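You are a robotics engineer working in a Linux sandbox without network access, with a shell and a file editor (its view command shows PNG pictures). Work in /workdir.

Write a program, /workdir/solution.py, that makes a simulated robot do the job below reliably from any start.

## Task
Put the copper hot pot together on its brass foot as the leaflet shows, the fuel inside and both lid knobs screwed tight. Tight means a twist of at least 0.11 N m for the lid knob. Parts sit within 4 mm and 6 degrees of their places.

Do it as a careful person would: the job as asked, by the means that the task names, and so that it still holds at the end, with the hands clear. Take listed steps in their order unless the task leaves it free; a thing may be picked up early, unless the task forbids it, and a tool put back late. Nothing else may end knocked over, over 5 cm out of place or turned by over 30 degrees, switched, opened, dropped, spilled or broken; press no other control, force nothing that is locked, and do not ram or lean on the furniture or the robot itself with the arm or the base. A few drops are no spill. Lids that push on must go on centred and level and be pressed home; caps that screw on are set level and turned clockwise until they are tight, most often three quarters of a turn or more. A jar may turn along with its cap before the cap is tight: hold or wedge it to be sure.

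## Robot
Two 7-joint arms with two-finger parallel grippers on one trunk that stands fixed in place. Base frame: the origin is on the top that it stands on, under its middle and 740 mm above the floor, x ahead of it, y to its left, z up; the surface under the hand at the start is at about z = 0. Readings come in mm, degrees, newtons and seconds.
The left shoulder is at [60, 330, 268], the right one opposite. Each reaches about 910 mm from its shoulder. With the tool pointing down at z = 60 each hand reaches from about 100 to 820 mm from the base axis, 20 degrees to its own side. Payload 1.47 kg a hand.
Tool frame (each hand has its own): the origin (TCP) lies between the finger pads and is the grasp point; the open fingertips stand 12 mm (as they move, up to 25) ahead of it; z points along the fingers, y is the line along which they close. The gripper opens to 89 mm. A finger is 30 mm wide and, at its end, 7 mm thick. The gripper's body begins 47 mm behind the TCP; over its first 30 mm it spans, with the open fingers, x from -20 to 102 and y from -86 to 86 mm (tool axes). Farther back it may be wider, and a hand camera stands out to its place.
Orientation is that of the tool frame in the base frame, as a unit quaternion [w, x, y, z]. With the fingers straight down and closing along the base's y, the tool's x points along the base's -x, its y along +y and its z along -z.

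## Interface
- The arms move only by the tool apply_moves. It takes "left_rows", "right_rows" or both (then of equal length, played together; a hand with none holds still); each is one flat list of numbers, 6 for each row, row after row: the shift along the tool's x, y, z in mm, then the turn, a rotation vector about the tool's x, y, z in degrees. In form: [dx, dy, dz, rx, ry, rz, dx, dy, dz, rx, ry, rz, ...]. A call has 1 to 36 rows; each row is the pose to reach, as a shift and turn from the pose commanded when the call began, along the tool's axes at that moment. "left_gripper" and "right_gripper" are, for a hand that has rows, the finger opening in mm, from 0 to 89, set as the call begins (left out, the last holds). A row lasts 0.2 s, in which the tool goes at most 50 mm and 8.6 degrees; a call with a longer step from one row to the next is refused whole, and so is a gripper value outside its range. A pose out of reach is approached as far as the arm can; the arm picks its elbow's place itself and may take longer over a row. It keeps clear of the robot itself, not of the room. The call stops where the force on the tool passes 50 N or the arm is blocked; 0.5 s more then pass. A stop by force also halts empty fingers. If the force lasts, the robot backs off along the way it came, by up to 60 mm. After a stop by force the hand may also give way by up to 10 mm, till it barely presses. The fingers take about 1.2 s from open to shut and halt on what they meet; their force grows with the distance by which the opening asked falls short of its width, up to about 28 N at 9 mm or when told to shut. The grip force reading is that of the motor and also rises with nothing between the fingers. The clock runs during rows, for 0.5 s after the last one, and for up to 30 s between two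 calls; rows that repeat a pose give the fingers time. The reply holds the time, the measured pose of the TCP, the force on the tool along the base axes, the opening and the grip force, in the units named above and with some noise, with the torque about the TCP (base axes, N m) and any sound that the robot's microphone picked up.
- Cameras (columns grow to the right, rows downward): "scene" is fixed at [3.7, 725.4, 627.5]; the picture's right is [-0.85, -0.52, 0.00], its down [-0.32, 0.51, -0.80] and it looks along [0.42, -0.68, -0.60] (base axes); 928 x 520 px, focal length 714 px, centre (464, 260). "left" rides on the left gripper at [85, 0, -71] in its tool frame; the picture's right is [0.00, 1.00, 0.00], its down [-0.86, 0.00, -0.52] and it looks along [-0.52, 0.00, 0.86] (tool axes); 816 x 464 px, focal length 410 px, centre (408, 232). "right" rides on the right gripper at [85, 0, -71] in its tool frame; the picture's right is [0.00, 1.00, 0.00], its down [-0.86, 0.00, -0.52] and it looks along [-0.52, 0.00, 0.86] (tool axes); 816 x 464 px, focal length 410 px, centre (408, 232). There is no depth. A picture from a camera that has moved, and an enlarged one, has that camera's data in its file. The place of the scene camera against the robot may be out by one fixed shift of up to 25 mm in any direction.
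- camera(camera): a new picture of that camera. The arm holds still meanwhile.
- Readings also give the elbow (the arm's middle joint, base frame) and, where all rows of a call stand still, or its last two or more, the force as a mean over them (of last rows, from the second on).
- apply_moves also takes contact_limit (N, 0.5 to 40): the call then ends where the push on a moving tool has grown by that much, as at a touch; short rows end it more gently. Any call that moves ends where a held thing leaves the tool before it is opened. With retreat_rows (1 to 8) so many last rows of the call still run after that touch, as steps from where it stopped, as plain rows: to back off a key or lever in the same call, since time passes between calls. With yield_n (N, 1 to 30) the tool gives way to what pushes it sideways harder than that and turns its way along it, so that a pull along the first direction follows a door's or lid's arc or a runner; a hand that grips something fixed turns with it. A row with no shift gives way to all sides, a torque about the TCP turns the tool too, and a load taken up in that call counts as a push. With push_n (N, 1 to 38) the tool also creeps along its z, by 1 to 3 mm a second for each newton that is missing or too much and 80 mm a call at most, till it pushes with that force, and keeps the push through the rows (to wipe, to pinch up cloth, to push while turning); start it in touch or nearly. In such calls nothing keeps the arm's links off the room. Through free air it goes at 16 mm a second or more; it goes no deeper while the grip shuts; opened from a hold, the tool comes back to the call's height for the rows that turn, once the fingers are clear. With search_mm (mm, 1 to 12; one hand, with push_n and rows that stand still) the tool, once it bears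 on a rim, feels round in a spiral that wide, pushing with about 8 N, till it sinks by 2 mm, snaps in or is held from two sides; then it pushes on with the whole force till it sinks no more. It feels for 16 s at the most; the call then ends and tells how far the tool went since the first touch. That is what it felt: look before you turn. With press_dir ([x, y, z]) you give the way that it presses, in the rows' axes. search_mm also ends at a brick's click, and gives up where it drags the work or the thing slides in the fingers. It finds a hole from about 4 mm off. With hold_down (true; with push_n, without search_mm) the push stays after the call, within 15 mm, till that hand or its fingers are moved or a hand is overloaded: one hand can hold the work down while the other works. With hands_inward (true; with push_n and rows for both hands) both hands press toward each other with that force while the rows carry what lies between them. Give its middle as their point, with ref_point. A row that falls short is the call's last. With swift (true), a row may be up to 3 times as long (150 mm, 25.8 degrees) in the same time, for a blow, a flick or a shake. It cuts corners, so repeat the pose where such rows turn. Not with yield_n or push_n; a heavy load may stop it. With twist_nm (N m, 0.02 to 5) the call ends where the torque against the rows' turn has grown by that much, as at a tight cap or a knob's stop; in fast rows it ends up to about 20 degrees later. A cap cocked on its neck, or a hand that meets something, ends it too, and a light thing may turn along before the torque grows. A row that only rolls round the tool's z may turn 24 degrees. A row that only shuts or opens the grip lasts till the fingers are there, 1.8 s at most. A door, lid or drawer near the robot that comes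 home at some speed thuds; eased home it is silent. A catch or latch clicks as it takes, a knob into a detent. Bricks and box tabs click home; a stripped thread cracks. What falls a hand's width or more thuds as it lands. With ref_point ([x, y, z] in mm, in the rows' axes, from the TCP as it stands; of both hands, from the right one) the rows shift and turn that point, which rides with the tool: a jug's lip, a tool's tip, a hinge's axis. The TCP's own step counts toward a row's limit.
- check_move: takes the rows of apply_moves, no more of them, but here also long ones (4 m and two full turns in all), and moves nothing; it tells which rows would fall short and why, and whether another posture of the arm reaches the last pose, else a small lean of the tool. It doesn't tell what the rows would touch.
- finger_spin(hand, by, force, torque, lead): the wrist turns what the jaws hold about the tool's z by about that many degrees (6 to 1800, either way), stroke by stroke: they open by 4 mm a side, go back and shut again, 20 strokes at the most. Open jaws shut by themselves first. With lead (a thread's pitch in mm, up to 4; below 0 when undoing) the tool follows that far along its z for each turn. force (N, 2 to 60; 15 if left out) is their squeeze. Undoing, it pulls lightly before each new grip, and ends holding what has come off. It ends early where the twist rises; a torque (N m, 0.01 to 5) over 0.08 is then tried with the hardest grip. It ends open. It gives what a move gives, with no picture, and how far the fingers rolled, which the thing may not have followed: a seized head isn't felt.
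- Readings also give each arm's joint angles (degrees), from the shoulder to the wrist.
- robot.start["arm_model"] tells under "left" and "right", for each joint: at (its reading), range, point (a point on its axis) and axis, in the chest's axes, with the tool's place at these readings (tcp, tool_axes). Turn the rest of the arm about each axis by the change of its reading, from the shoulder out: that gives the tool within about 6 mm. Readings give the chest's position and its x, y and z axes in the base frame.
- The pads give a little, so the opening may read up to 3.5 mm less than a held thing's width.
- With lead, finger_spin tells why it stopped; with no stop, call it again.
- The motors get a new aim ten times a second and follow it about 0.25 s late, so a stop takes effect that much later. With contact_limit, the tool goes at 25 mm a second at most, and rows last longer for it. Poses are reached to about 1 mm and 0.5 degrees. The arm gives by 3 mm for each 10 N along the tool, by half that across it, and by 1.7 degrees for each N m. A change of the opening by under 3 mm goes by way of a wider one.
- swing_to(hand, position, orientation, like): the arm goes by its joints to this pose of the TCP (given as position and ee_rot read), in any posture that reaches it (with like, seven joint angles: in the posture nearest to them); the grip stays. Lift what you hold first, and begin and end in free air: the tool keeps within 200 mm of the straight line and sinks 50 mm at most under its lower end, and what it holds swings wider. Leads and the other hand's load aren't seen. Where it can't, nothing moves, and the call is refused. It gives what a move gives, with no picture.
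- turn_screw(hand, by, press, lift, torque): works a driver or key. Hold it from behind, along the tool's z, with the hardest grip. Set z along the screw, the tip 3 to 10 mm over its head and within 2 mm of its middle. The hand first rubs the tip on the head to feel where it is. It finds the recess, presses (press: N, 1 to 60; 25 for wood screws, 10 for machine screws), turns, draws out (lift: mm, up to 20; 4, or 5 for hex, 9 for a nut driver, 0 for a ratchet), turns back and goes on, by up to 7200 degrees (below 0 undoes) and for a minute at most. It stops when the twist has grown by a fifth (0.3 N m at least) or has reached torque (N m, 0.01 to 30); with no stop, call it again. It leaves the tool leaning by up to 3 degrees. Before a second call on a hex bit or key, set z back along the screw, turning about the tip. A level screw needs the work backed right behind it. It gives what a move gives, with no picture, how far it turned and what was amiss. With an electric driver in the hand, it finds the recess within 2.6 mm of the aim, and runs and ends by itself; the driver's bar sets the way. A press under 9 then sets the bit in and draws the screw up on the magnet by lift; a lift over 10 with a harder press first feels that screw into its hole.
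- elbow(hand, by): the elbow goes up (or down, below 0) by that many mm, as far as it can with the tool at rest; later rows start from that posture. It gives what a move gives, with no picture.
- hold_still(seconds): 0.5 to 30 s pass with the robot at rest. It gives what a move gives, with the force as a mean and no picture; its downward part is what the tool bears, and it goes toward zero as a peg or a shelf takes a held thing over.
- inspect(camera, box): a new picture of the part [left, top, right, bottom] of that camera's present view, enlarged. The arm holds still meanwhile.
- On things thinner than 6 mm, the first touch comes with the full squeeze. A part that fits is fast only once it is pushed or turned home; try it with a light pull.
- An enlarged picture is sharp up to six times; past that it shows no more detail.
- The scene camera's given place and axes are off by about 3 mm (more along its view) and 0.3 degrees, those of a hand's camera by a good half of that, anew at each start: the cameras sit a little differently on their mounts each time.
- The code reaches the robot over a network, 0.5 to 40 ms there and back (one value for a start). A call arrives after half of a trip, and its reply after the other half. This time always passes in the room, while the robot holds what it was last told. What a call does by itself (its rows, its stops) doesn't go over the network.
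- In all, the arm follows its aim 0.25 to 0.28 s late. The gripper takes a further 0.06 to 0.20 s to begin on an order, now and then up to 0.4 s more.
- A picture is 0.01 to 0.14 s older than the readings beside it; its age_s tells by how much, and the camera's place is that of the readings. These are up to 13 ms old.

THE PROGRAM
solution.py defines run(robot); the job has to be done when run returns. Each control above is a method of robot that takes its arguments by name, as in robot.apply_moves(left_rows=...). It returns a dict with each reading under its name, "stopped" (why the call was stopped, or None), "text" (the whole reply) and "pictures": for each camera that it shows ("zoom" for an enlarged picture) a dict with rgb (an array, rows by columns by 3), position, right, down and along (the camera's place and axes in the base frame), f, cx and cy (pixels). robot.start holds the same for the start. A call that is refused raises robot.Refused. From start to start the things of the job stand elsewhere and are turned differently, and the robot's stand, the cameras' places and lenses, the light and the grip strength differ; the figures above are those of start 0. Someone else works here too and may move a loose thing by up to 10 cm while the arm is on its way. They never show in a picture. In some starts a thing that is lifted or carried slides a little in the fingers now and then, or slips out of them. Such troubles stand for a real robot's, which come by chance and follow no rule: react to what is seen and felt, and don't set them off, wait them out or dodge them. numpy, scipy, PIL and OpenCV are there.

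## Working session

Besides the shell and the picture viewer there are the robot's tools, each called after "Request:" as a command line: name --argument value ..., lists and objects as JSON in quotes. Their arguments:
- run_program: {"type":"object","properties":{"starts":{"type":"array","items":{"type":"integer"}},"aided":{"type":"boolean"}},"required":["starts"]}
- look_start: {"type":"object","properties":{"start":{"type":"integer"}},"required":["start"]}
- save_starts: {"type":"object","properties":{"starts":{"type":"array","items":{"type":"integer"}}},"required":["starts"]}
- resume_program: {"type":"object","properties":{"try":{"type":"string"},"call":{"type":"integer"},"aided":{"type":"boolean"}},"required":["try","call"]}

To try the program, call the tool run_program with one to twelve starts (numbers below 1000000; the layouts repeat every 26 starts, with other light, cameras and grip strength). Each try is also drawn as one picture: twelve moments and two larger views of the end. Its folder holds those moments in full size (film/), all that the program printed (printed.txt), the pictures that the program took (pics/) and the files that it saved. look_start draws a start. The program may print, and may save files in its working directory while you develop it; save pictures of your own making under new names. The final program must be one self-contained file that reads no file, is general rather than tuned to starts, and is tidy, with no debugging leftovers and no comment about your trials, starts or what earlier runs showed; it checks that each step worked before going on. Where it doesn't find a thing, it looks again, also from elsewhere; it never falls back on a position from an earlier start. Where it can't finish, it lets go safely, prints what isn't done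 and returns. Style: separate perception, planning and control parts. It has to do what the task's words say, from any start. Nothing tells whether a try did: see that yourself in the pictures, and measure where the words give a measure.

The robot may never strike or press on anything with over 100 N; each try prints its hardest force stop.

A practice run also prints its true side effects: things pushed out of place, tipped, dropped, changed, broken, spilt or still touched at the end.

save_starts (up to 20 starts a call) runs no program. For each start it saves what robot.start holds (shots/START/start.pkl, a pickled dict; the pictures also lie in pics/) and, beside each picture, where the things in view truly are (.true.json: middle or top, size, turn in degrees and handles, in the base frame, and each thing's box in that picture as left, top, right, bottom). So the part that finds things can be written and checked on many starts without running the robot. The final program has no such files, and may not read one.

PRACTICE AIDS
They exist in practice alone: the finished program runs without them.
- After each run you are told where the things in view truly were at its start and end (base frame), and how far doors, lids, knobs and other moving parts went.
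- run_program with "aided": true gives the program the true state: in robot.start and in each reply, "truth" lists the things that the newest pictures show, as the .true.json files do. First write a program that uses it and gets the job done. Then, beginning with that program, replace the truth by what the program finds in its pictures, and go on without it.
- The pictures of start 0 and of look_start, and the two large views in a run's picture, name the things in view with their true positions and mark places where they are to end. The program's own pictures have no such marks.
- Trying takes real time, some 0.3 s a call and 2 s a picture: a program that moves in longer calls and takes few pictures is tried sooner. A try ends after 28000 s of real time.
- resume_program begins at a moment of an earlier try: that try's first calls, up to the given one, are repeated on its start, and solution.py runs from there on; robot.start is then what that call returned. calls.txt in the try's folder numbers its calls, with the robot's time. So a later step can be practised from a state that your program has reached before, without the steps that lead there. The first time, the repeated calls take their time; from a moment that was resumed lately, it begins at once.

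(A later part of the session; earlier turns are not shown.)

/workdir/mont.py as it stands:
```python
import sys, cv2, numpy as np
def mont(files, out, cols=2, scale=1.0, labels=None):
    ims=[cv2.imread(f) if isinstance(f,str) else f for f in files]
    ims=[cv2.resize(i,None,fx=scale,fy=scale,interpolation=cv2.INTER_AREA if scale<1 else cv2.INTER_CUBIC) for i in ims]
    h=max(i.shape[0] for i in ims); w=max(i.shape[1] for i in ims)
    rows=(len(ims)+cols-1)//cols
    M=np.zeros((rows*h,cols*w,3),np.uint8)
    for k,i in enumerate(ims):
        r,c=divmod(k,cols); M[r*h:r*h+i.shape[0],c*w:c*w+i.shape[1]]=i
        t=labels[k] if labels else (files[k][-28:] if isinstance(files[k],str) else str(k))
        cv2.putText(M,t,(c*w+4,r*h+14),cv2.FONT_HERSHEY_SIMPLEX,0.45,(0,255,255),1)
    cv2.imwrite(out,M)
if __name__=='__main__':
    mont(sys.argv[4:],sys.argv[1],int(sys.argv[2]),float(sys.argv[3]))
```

View /workdir/v/a.png

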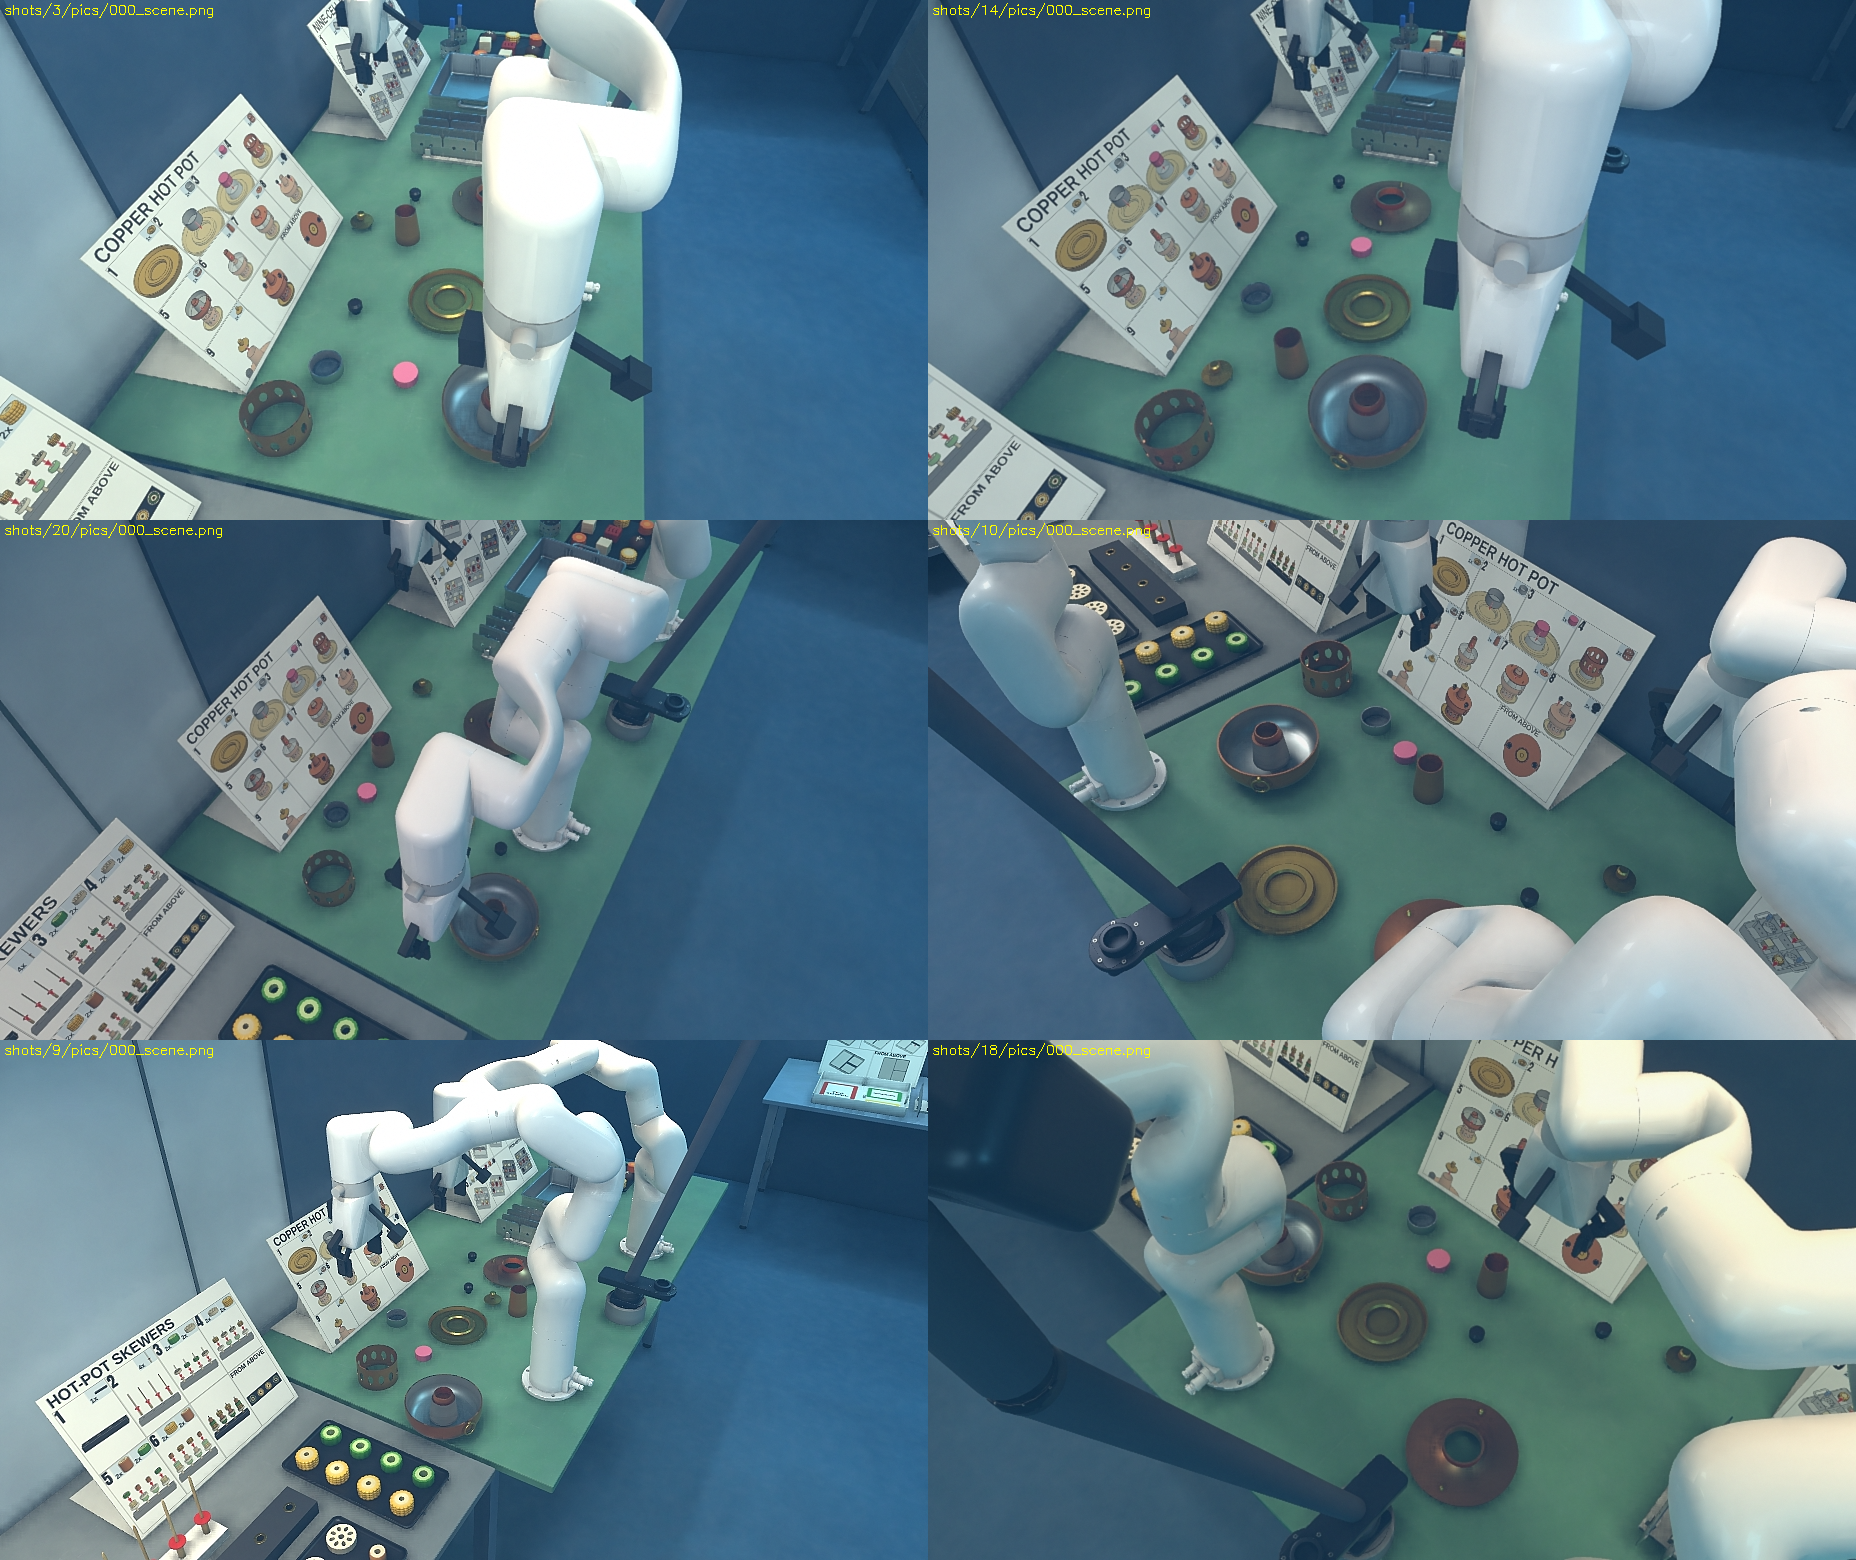

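```bash
cd /workdir; cat > solution.py <<'E'
import numpy as np, cv2, pickle
from scipy.spatial.transform import Rotation as Rot
def q2R(q): return Rot.from_quat([q[1],q[2],q[3],q[0]]).as_matrix()
def run(robot):
    s=robot.start
    print([m for m in dir(robot) if not m.startswith('_')])
    # scene zooms of the leaflet
    for box in ([420,0,740,180],[420,60,640,190],[560,20,740,130]):
        pass
    r=robot.inspect(camera='scene',box=[440,0,740,170])
    print(r.keys()); print(r['text'])
    st={'left':(np.array(s['left_position']),q2R(s['left_ee_rot'])),'right':(np.array(s['right_position']),q2R(s['right_ee_rot']))}
    def move(h,p,R,**kw):
        p0,R0=st[h]
        d=R0.T@(np.array(p)-p0); w=Rot.from_matrix(R0.T@R).as_rotvec(degrees=True)
        n=int(max(1,np.ceil(np.linalg.norm(d)/40),np.ceil(np.linalg.norm(w)/8)))
        rows=[]
        for i in range(1,n+1): rows+=list(d*i/n)+list(w*i/n)
        r=robot.apply_moves(**{h+'_rows':[float(x) for x in rows]},**kw)
        st[h]=(np.array(p,float),R)
        print(r['text']); print(r['pictures'].keys())
        return r
    D=np.diag([-1.,1,-1])
    R=Rot.from_euler('y',-20,degrees=True).as_matrix()@D
    move('left',[400,80,280],R)
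    robot.camera(camera='left')
    for x0 in (130,310,490):
        for y0 in (60,190,):
            robot.inspect(camera='left',box=[x0,y0,x0+220,y0+150])
E
python3 mont.py v/a.png 1 1 runs/003_start4/pics/000_scene.png
```

```text
(no output)
```

Request:
run_program --starts '[4]' --aided true

```text
start 4: the program ran to its end; ended at 1 s after 9 calls; force stops 0; side effects: none; picture: runs/004_start4/film.png
truly, at the start (base frame, mm): brass foot middle [222.0, 51.0, 7.0], turned 161.0 degrees; fuel cup middle [387.0, 238.0, 11.0], turned 6.0 degrees; fuel tablet middle [488.0, -118.0, 9.0], turned 90.0 degrees; vented stand middle [461.0, 337.0, 29.0], turned 89.0 degrees; copper bowl middle [226.0, 259.0, 38.0], turned 14.0 degrees; copper chimney middle [385.0, 103.0, 35.0], turned -5.0 degrees; ring lid middle [327.0, -240.0, 16.0], turned -59.0 degrees; brass damper middle [370.0, -13.0, 16.0], turned -4.0 degrees; lid knob middle [551.0, -204.0, 13.0], turned -3.0 degrees; lid knob middle [435.0, 34.0, 13.0], turned -34.0 degrees; copper pot leaflet middle [629.0, 84.0, 133.0], turned -88.0 degrees; slotted divider middle [346.0, -386.0, 37.0], turned 0.0 degrees; slotted divider middle [346.0, -421.0, 37.0], turned 0.0 degrees; slotted divider middle [346.0, -456.0, 37.0], turned 0.0 degrees; divider rack middle [346.0, -439.0, 14.0], turned -90.0 degrees; slotted divider middle [346.0, -491.0, 37.0], turned 0.0 degrees
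truly, at the end (base frame, mm): brass foot middle [222.0, 51.0, 7.0], turned 161.0 degrees; fuel cup middle [387.0, 238.0, 11.0], turned 6.0 degrees; fuel tablet middle [488.0, -118.0, 9.0], turned 90.0 degrees; vented stand middle [461.0, 337.0, 29.0], turned 89.0 degrees; copper bowl middle [226.0, 259.0, 38.0], turned 14.0 degrees; copper chimney middle [385.0, 103.0, 35.0], turned -5.0 degrees; ring lid middle [327.0, -240.0, 16.0], turned -59.0 degrees; brass damper middle [370.0, -13.0, 16.0], turned -4.0 degrees; lid knob middle [551.0, -204.0, 13.0], turned -3.0 degrees; lid knob middle [435.0, 34.0, 13.0], turned -34.0 degrees; slotted divider middle [346.0, -386.0, 37.0], turned 0.0 degrees; copper pot leaflet middle [629.0, 84.0, 133.0], turned -88.0 degrees; slotted divider middle [346.0, -421.0, 37.0], turned 0.0 degrees; slotted divider middle [346.0, -456.0, 37.0], turned 0.0 degrees; divider rack middle [346.0, -439.0, 14.0], turned -90.0 degrees; slotted divider middle [346.0, -491.0, 37.0], turned 0.0 degrees
['Refused', 'start']
dict_keys(['stopped', 'text', '3.06 times; it has an f, cx and cy of its own', 'truth', 'pictures'])
3.06 times; it has an f, cx and cy of its own
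time: 1.2
left_position: [399.5, 79.5, 278.8]
left_ee_rot: [0.175, -0.001, 0.985, 0.001]
left_ft_force: [-0.8, 0.8, -0.3]
left_wrist_torque: [0.04, -0.02, 0.0]
left_grip_width: 88.8
left_finger_force: 0.0
left_joint angles: [40.9, -21.9, 1.4, 135.4, -16.4, 52.6, -129.2]
left_elbow: [11.4, 369.4, 558.4]
right_position: [422.7, -188.1, 240.4]
right_ee_rot: [0.0, -0.001, 1.0, 0.0]
right_ft_force: [0.2, -0.2, -0.6]
right_wrist_torque: [0.01, -0.02, 0.02]
right_grip_width: 88.6
right_finger_force: 0.1
right_joint angles: [81.6, -27.7, -52.5, 130.2, -23.3, 69.2, -138.8]
right_elbow: [84.8, -442.6, 539.6]
left joints allow a turn about the tool's z of: [50.0, -360.0]
chest position: [0.1, 0.1, 267.9]
chest axes: [[1.0, 0.0, 0.0], [0.0, 1.0, 0.0], [0.0, 0.0, 1.0]]
dict_keys([])
```

```bash
cd /workdir; ls -R runs/004_start4; cat runs/004_start4/calls.txt; python3 mont.py v/a.png 2 1 runs/004_start4/pics/*.png; cat runs/004_start4/pics/*zoom*.json | head -20
```

```text
runs/004_start4:
calls.txt
film
film.png
pics
printed.txt
solution.py

runs/004_start4/film:
00_0s.png
01_0s.png
02_0s.png
03_0s.png
04_0s.png
05_0s.png
06_1s.png
07_1s.png
08_1s.png
09_1s.png
10_1s.png
11_1s.png

runs/004_start4/pics:
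000_left.json
000_left.png
000_right.json
000_right.png
000_scene.json
000_scene.png
001_zoom.json
001_zoom.png
003_left.json
003_left.png
004_zoom.json
004_zoom.png
005_zoom.json
005_zoom.png
006_zoom.json
006_zoom.png
007_zoom.json
007_zoom.png
008_zoom.json
008_zoom.png
009_zoom.json
009_zoom.png
1 0.1 s inspect
2 1.2 s apply_moves
3 1.3 s camera
4 1.3 s inspect
5 1.3 s inspect
6 1.4 s inspect
7 1.4 s inspect
8 1.4 s inspect
9 1.5 s inspect
{"position": [25.4, 34.4, 1003.0], "right": [-0.0953, -0.9954, 0.0], "down": [-0.9609, 0.092, -0.261], "along": [0.2598, -0.0249, -0.9653], "f": 1859.1, "cx": 78.6, "cy": 795.3, "age_s": 0.082}{"position": [295.6, 79.8, 316.1], "right": [-0.0019, 1.0, 0.0008], "down": [0.6261, 0.0005, 0.7798], "along": [0.7797, 0.002, -0.6261], "f": 1268.9, "cx": 927.7, "cy": 532.1, "age_s": 0.034}{"position": [295.6, 79.7, 316.2], "right": [-0.0015, 1.0, 0.0005], "down": [0.6259, 0.0006, 0.7799], "along": [0.7799, 0.0015, -0.6259], "f": 1268.9, "cx": 927.7, "cy": 129.9, "age_s": 0.021}{"position": [295.8, 79.5, 316.1], "right": [-0.0014, 1.0, 0.0002], "down": [0.6258, 0.0007, 0.78], "along": [0.78, 0.0012, -0.6258], "f": 1268.9, "cx": 370.9, "cy": 532.1, "age_s": 0.018}{"position": [295.7, 79.5, 316.2], "right": [-0.0011, 1.0, -0.0001], "down": [0.6257, 0.0007, 0.78], "along": [0.78, 0.0008, -0.6257], "f": 1268.9, "cx": 370.9, "cy": 129.9, "age_s": 0.025}{"position": [295.7, 79.6, 316.2], "right": [-0.0009, 1.0, -0.0002], "down": [0.6258, 0.0007, 0.78], "along": [0.78, 0.0005, -0.6258], "f": 1268.9, "cx": -185.9, "cy": 532.1, "age_s": 0.021}{"position": [295.7, 79.7, 316.2], "right": [-0.0008, 1.0, -0.0003], "down": [0.626, 0.0007, 0.7798], "along": [0.7798, 0.0004, -0.626], "f": 1268.9, "cx": -185.9, "cy": 129.9, "age_s": 0.028}
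```

View /workdir/v/a.png

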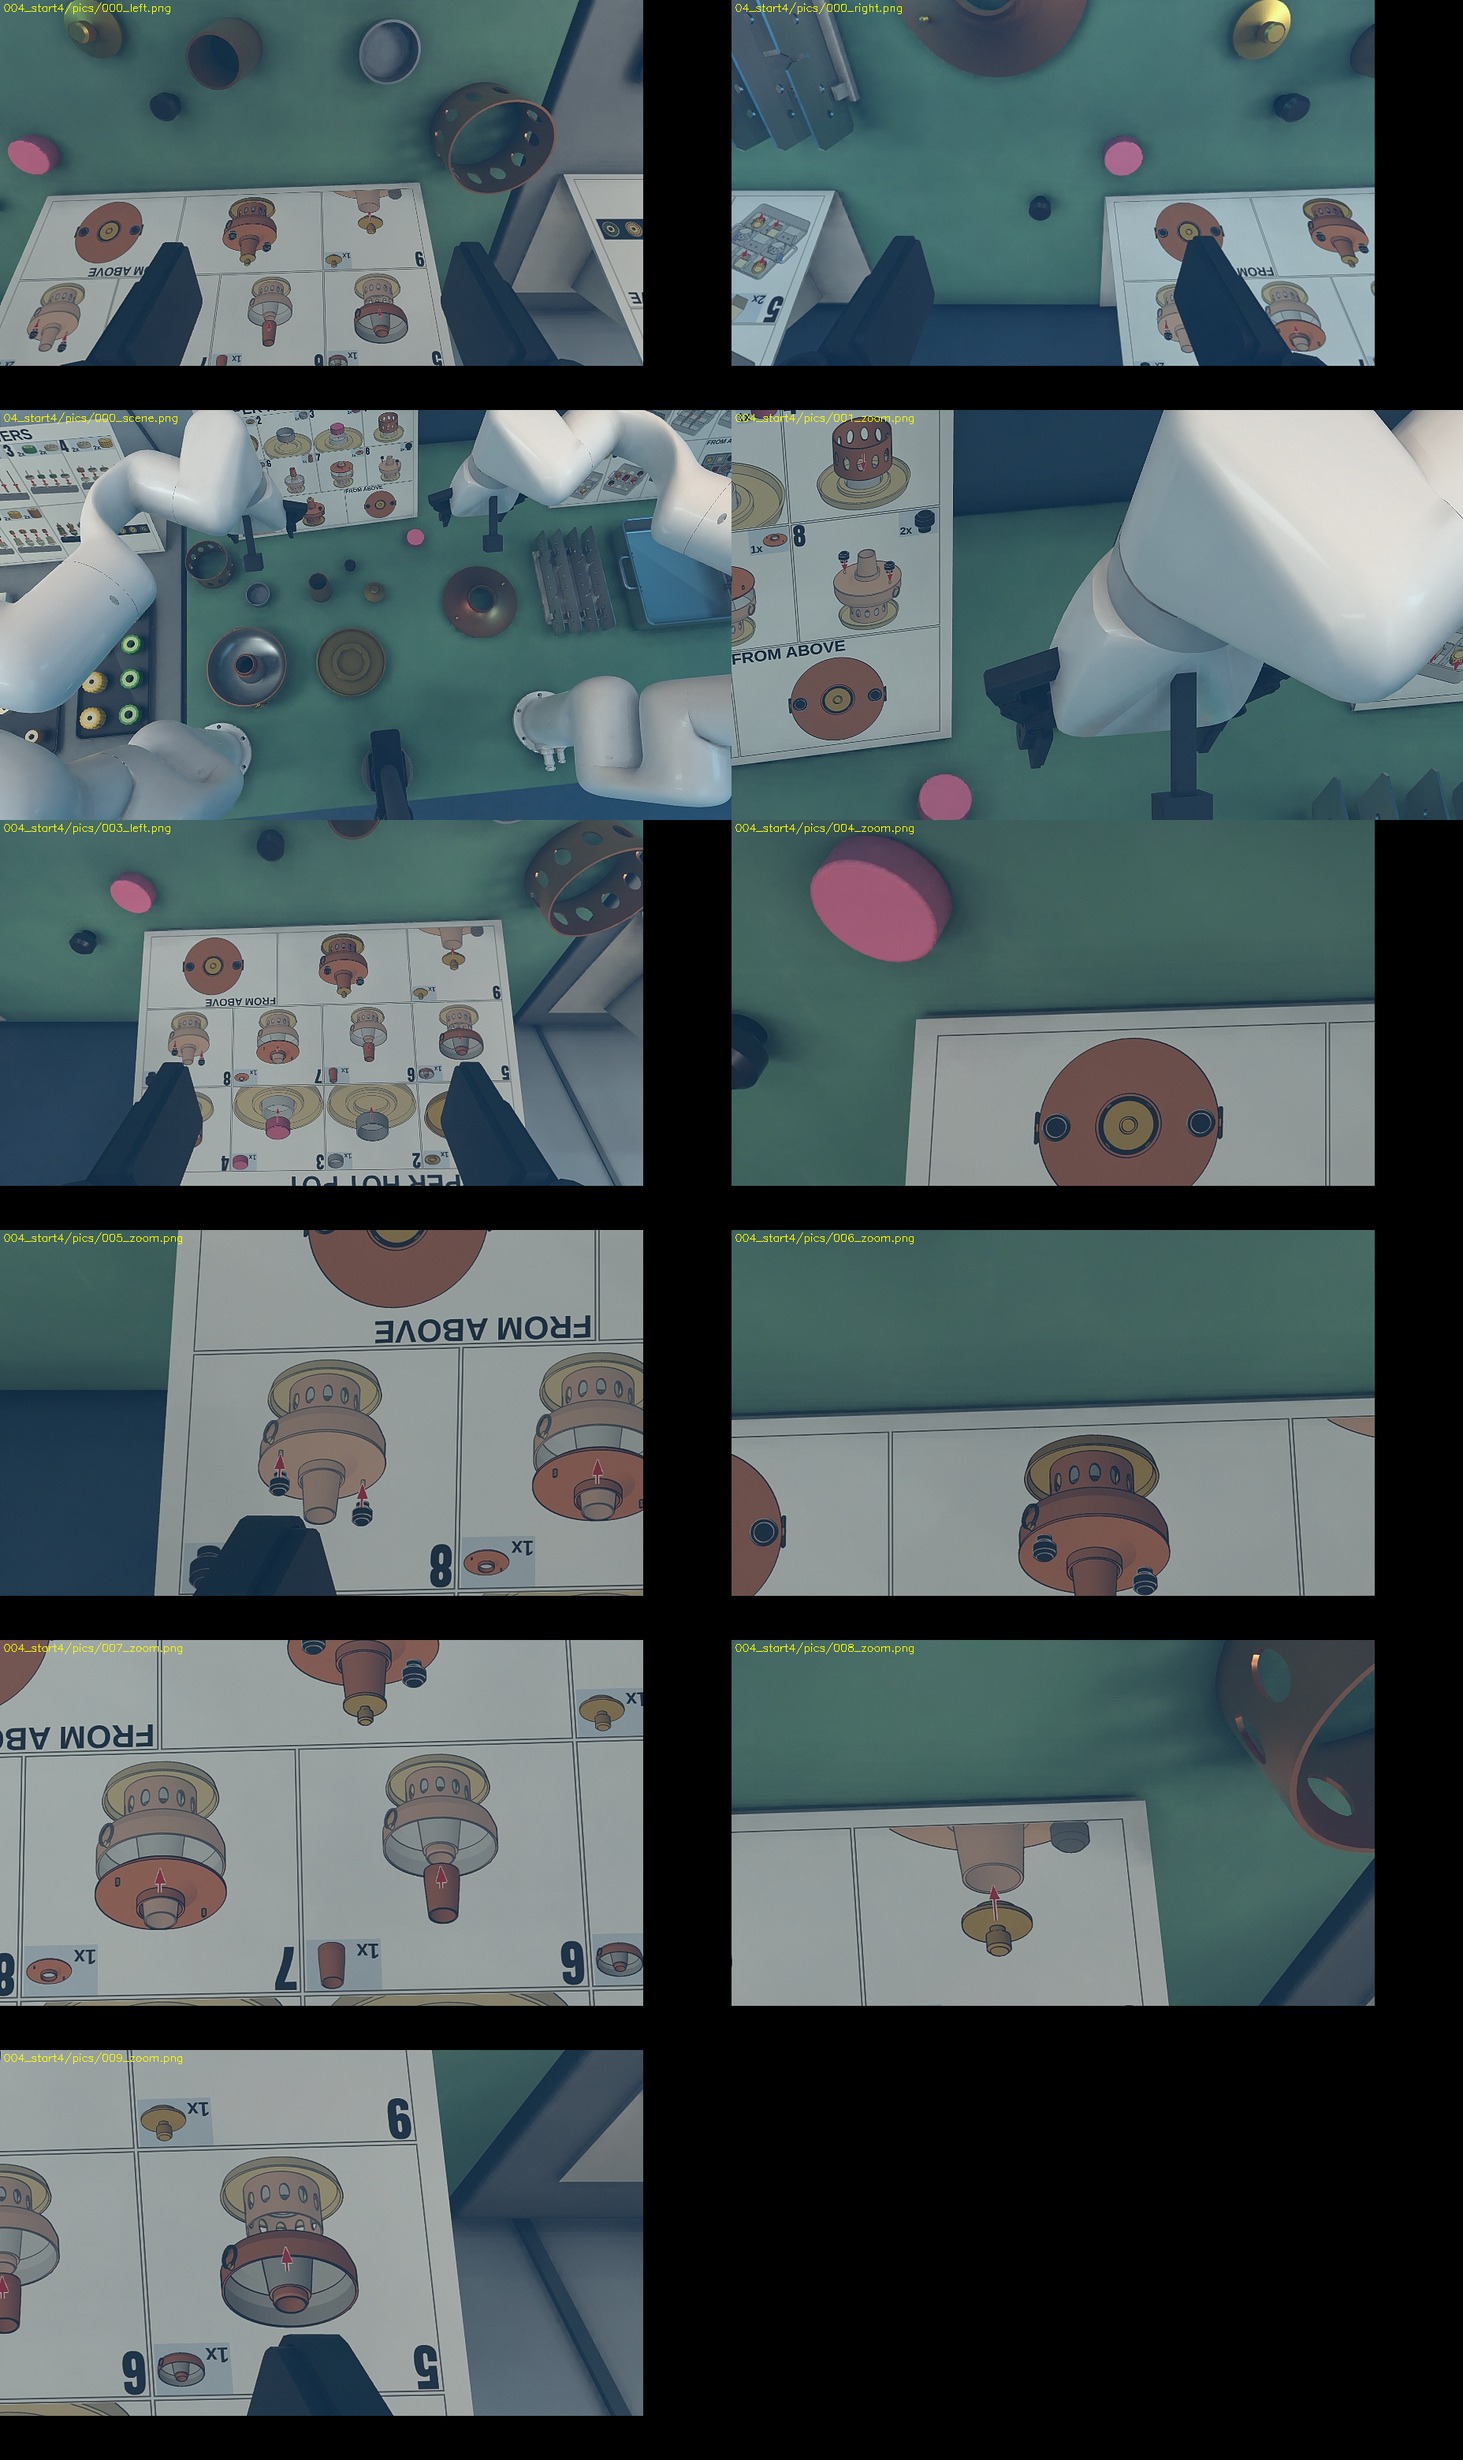

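```bash
cd /workdir; mkdir -p dev; cat > dev/xlib.py <<'E'
import numpy as np, cv2, pickle, json
from scipy.spatial.transform import Rotation as Rot
np.set_printoptions(precision=2,suppress=True,linewidth=160)
def q2R(q): return Rot.from_quat([q[1],q[2],q[3],q[0]]).as_matrix()
def R2q(R):
    q=Rot.from_matrix(R).as_quat(); return [float(q[3]),float(q[0]),float(q[1]),float(q[2])]
SH={'left':np.array([60,330.]),'right':np.array([60,-330.])}
CAMP=np.array([85,0,-71.]); CAMA=np.array([-0.517,0,0.856])
def down(yaw,tilt=0):
    """yaw: azimuth of tool x (camera side); tilt>0 leans the fingers away from the camera side"""
    return (Rot.from_euler('z',yaw,degrees=True)*Rot.from_euler('y',tilt,degrees=True)).as_matrix()@np.diag([1.,-1,-1])
def wrap(a): return (a+180)%360-180
class X:
    def __init__(s,robot):
        s.r=robot; s.last=dict(robot.start); s.truth=list(robot.start.get('truth',[])); s.log=[]
    def upd(s,r):
        s.last.update(r); 
        return r
    def call(s,name,**kw):
        return s.upd(getattr(s.r,name)(**kw))
    def pose(s,h): return np.array(s.last[h+'_position']),q2R(s.last[h+'_ee_rot'])
    def yt(s,h):
        p,R=s.pose(h); y=R[:,1]; yaw=np.degrees(np.arctan2(y[1],y[0]))+90
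        e=np.array([np.cos(np.radians(yaw)),np.sin(np.radians(yaw)),0])
        return yaw,np.degrees(np.arctan2(-R[:,2]@e,-R[2,2]))
    def rows(s,h,poses):
        p0,R0=s.pose(h); out=[]
        for p,R in poses: out+=list(R0.T@(np.array(p)-p0))+list(Rot.from_matrix(R0.T@R).as_rotvec(degrees=True))
        return [float(v) for v in out]
    def path(s,h,p,yaw,tilt=0,polar=True,step=40,astep=7):
        p0,R0=s.pose(h); y0,t0=s.yt(h); p=np.array(p,float)
        d0=p0[:2]-SH[h]; d1=p[:2]-SH[h]
        a0=np.degrees(np.arctan2(d0[1],d0[0])); a1=np.degrees(np.arctan2(d1[1],d1[0]))
        r0=wrap(y0-a0); r1=wrap(yaw-a1)
        y0=a0+r0; y1=a1+r1
        L=np.hypot(np.linalg.norm(p-p0),max(np.linalg.norm(d0),np.linalg.norm(d1))*np.radians(abs(a1-a0))*0.5)
        n=int(max(1,np.ceil(L/step),np.ceil(np.hypot(y1-y0,tilt-t0)/astep)))
        out=[]
        for i in range(1,n+1):
            u=i/n; q=p0+(p-p0)*u
            if polar:
                a=np.radians(a0+(a1-a0)*u); rr=np.linalg.norm(d0)*(1-u)+np.linalg.norm(d1)*u
                q[:2]=SH[h]+rr*np.array([np.cos(a),np.sin(a)])
            out.append((q,down(y0+(y1-y0)*u,t0+(tilt-t0)*u)))
        return out
    def go(s,h,p,yaw,tilt=0,grip=None,polar=True,step=40,astep=7,**kw):
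        P=s.path(h,p,yaw,tilt,polar,step,astep)
        if grip is not None: kw[h+'_gripper']=grip
        for i in range(0,len(P),20):
            r=s.call('apply_moves',**{h+'_rows':s.rows(h,P[i:i+20])},**kw)
            if r['stopped']: print('STOP',h,r['stopped']); break
        e=s.pose(h)[0]-p
        if np.linalg.norm(e)>3: print('short',h,p,e)
        return r
    def grip(s,h,w):
        return s.call('apply_moves',**{h+'_rows':[0.]*6,h+'_gripper':w})
    def view(s,h,t,dist,yaw,tilt=0,**kw):
        R=down(yaw,tilt); p=np.array(t)-R@CAMA*dist-R@CAMP
        return s.go(h,p,yaw,tilt,**kw)
    def pic(s,c,tag=None):
        r=s.call('camera',camera=c); P=r['pictures'][c]; s.keep(c,P,tag,r); return P
    def keep(s,c,P,tag,r):
        s.log.append(dict(cam=c,tag=tag,pic=P,truth=r.get('truth'),pose={h:s.pose(h) for h in SH},w={h:s.last[h+'_grip_width'] for h in SH}))
    def zoom(s,c,t,rad,P,tag=None):
        v=np.array(t)-P['position']; z=v@P['along']; u=P['cx']+P['f']*(v@P['right'])/z; w=P['cy']+P['f']*(v@P['down'])/z
        k=P['f']*rad/z; H,W=P['rgb'].shape[:2]; k=min(k,H/2); kx=k*W/H
        u=np.clip(u,kx,W-kx); w=np.clip(w,k,H-k)
        r=s.call('inspect',camera=c,box=[int(u-kx),int(w-k),int(u+kx),int(w+k)]); Z=r['pictures']['zoom']; s.keep(c,Z,tag,r); return Z
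    def T(s,name,i=0):
        return np.array([t['centre'] for t in s.truth if t['name'].endswith(name)][i])
    def save(s,fn='log.pkl'): pickle.dump(s.log,open(fn,'wb'))
E
cat > dev/x1.py <<'E'
def run(robot):
    x=X(robot)
    x.go('right',[330,-500,330],200)
    for name,rad,yaw in [('foot',85,30),('cup',35,150),('stand',60,150),('bowl',95,30),('chimney',45,150),('damper',30,120),('knob',22,120),('tablet',28,100)]:
        t=x.T(name,1 if name=='knob' else 0)
        for tilt in (0,-28,30):
            if name in('foot','bowl') and tilt==30: yaw=60 if name=='bowl' else -60
            x.view('left',t,{0:260,-28:260,30:300}[tilt],yaw,tilt)
            x.call('hold_still',seconds=0.5)
            P=x.pic('left',(name,tilt,'full'))
            x.zoom('left',t,rad,P,(name,tilt,'zoom'))
        p,R=x.pose('left'); y,tl=x.yt('left'); x.go('left',[p[0],p[1],260],y,0)
    x.go('left',[330,500,330],100)
    t=x.T('lid')
    for tilt,yaw in ((0,-100),(-28,-100),(30,-100),(40,-100)):
        x.view('right',t,{0:260,-28:260,30:300,40:350}[tilt],yaw,tilt)
        x.call('hold_still',seconds=0.5)
        P=x.pic('right',('lid',tilt,'full'))
        x.zoom('right',t,90,P,('lid',tilt,'zoom'))
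    x.save()
E
cat > mk.sh <<'E'
#!/bin/sh
cat dev/xlib.py dev/$1.py > solution.py
E
chmod +x mk.sh; ./mk.sh x1
```

```text
(no output)
```

Request:
run_program --starts '[4]' --aided true

```text
start 4: the program ran to its end; ended at 146 s after 129 calls; force stops 0; side effects: none; picture: runs/005_start4/film.png
truly, at the start (base frame, mm): brass foot middle [222.0, 51.0, 7.0], turned 161.0 degrees; fuel cup middle [387.0, 238.0, 11.0], turned 6.0 degrees; fuel tablet middle [488.0, -118.0, 9.0], turned 90.0 degrees; vented stand middle [461.0, 337.0, 29.0], turned 89.0 degrees; copper bowl middle [226.0, 259.0, 38.0], turned 14.0 degrees; copper chimney middle [385.0, 103.0, 35.0], turned -5.0 degrees; ring lid middle [327.0, -240.0, 16.0], turned -59.0 degrees; brass damper middle [370.0, -13.0, 16.0], turned -4.0 degrees; lid knob middle [551.0, -204.0, 13.0], turned -3.0 degrees; lid knob middle [435.0, 34.0, 13.0], turned -34.0 degrees; copper pot leaflet middle [629.0, 84.0, 133.0], turned -88.0 degrees; slotted divider middle [346.0, -386.0, 37.0], turned 0.0 degrees; slotted divider middle [346.0, -421.0, 37.0], turned 0.0 degrees; slotted divider middle [346.0, -456.0, 37.0], turned 0.0 degrees; divider rack middle [346.0, -439.0, 14.0], turned -90.0 degrees; slotted divider middle [346.0, -491.0, 37.0], turned 0.0 degrees
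truly, at the end (base frame, mm): brass foot middle [222.0, 51.0, 7.0], turned 161.0 degrees; fuel cup middle [387.0, 238.0, 11.0], turned 6.0 degrees; fuel tablet middle [488.0, -118.0, 9.0], turned 90.0 degrees; vented stand middle [461.0, 337.0, 29.0], turned 89.0 degrees; copper bowl middle [226.0, 259.0, 38.0], turned 14.0 degrees; copper chimney middle [385.0, 103.0, 35.0], turned -5.0 degrees; ring lid middle [327.0, -240.0, 16.0], turned -59.0 degrees; brass damper middle [370.0, -13.0, 16.0], turned -4.0 degrees; lid knob middle [551.0, -204.0, 13.0], turned -3.0 degrees; lid knob middle [435.0, 34.0, 13.0], turned -34.0 degrees; slotted divider middle [346.0, -456.0, 37.0], turned 0.0 degrees; slotted divider middle [346.0, -491.0, 37.0], turned 0.0 degrees; slotted divider middle [346.0, -421.0, 37.0], turned 0.0 degrees; slotted divider middle [346.0, -386.0, 37.0], turned 0.0 degrees; divider rack middle [346.0, -439.0, 14.0], turned -90.0 degrees; square pot middle [346.0, -675.0, 32.0], turned -90.0 degrees
short left [253.97 314.8  136.86] [ 34.43 -11.6    6.34]
short left [418.2  361.71 180.56] [ 2.1  -2.31 -0.66]
short left [268.8  283.71 189.56] [-2.6  -0.01  1.54]
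short left [251.97 179.8  160.86] [ 3.43 -2.7   2.34]
short left [ 492.78 -145.1   166.02] [-1.88 19.6  -1.42]
short right [ 318.42 -288.67  167.56] [-1.42  1.87 -2.26]
```

```bash
cd /workdir; ls runs/005_start4; cat > dev/show.py <<'E'
import sys,pickle,cv2,numpy as np
sys.path.insert(0,'/workdir')
from mont import mont
def load(run): return pickle.load(open(f'/workdir/runs/{run}/log.pkl','rb'))
def gam(rgb,g=0.7): return (255*(rgb[:,:,::-1]/255.)**g).astype(np.uint8)
E
python3 -c "
import sys; sys.path.insert(0,'dev')
from show import *
L=load('005_start4')
for n,names in (('a',('foot','cup','stand')),('b',('bowl','chimney','lid')),('c',('damper','knob','tablet'))):
    S=[l for l in L if l['tag'][0] in names and l['tag'][2]=='zoom' and l['tag'][1]!=40]
    mont([gam(l['pic']['rgb']) for l in S],f'v/{n}.png',3,0.8,[str(l['tag']) for l in S])
"
```

```text
calls.txt
film
film.png
log.pkl
pics
printed.txt
solution.py
```

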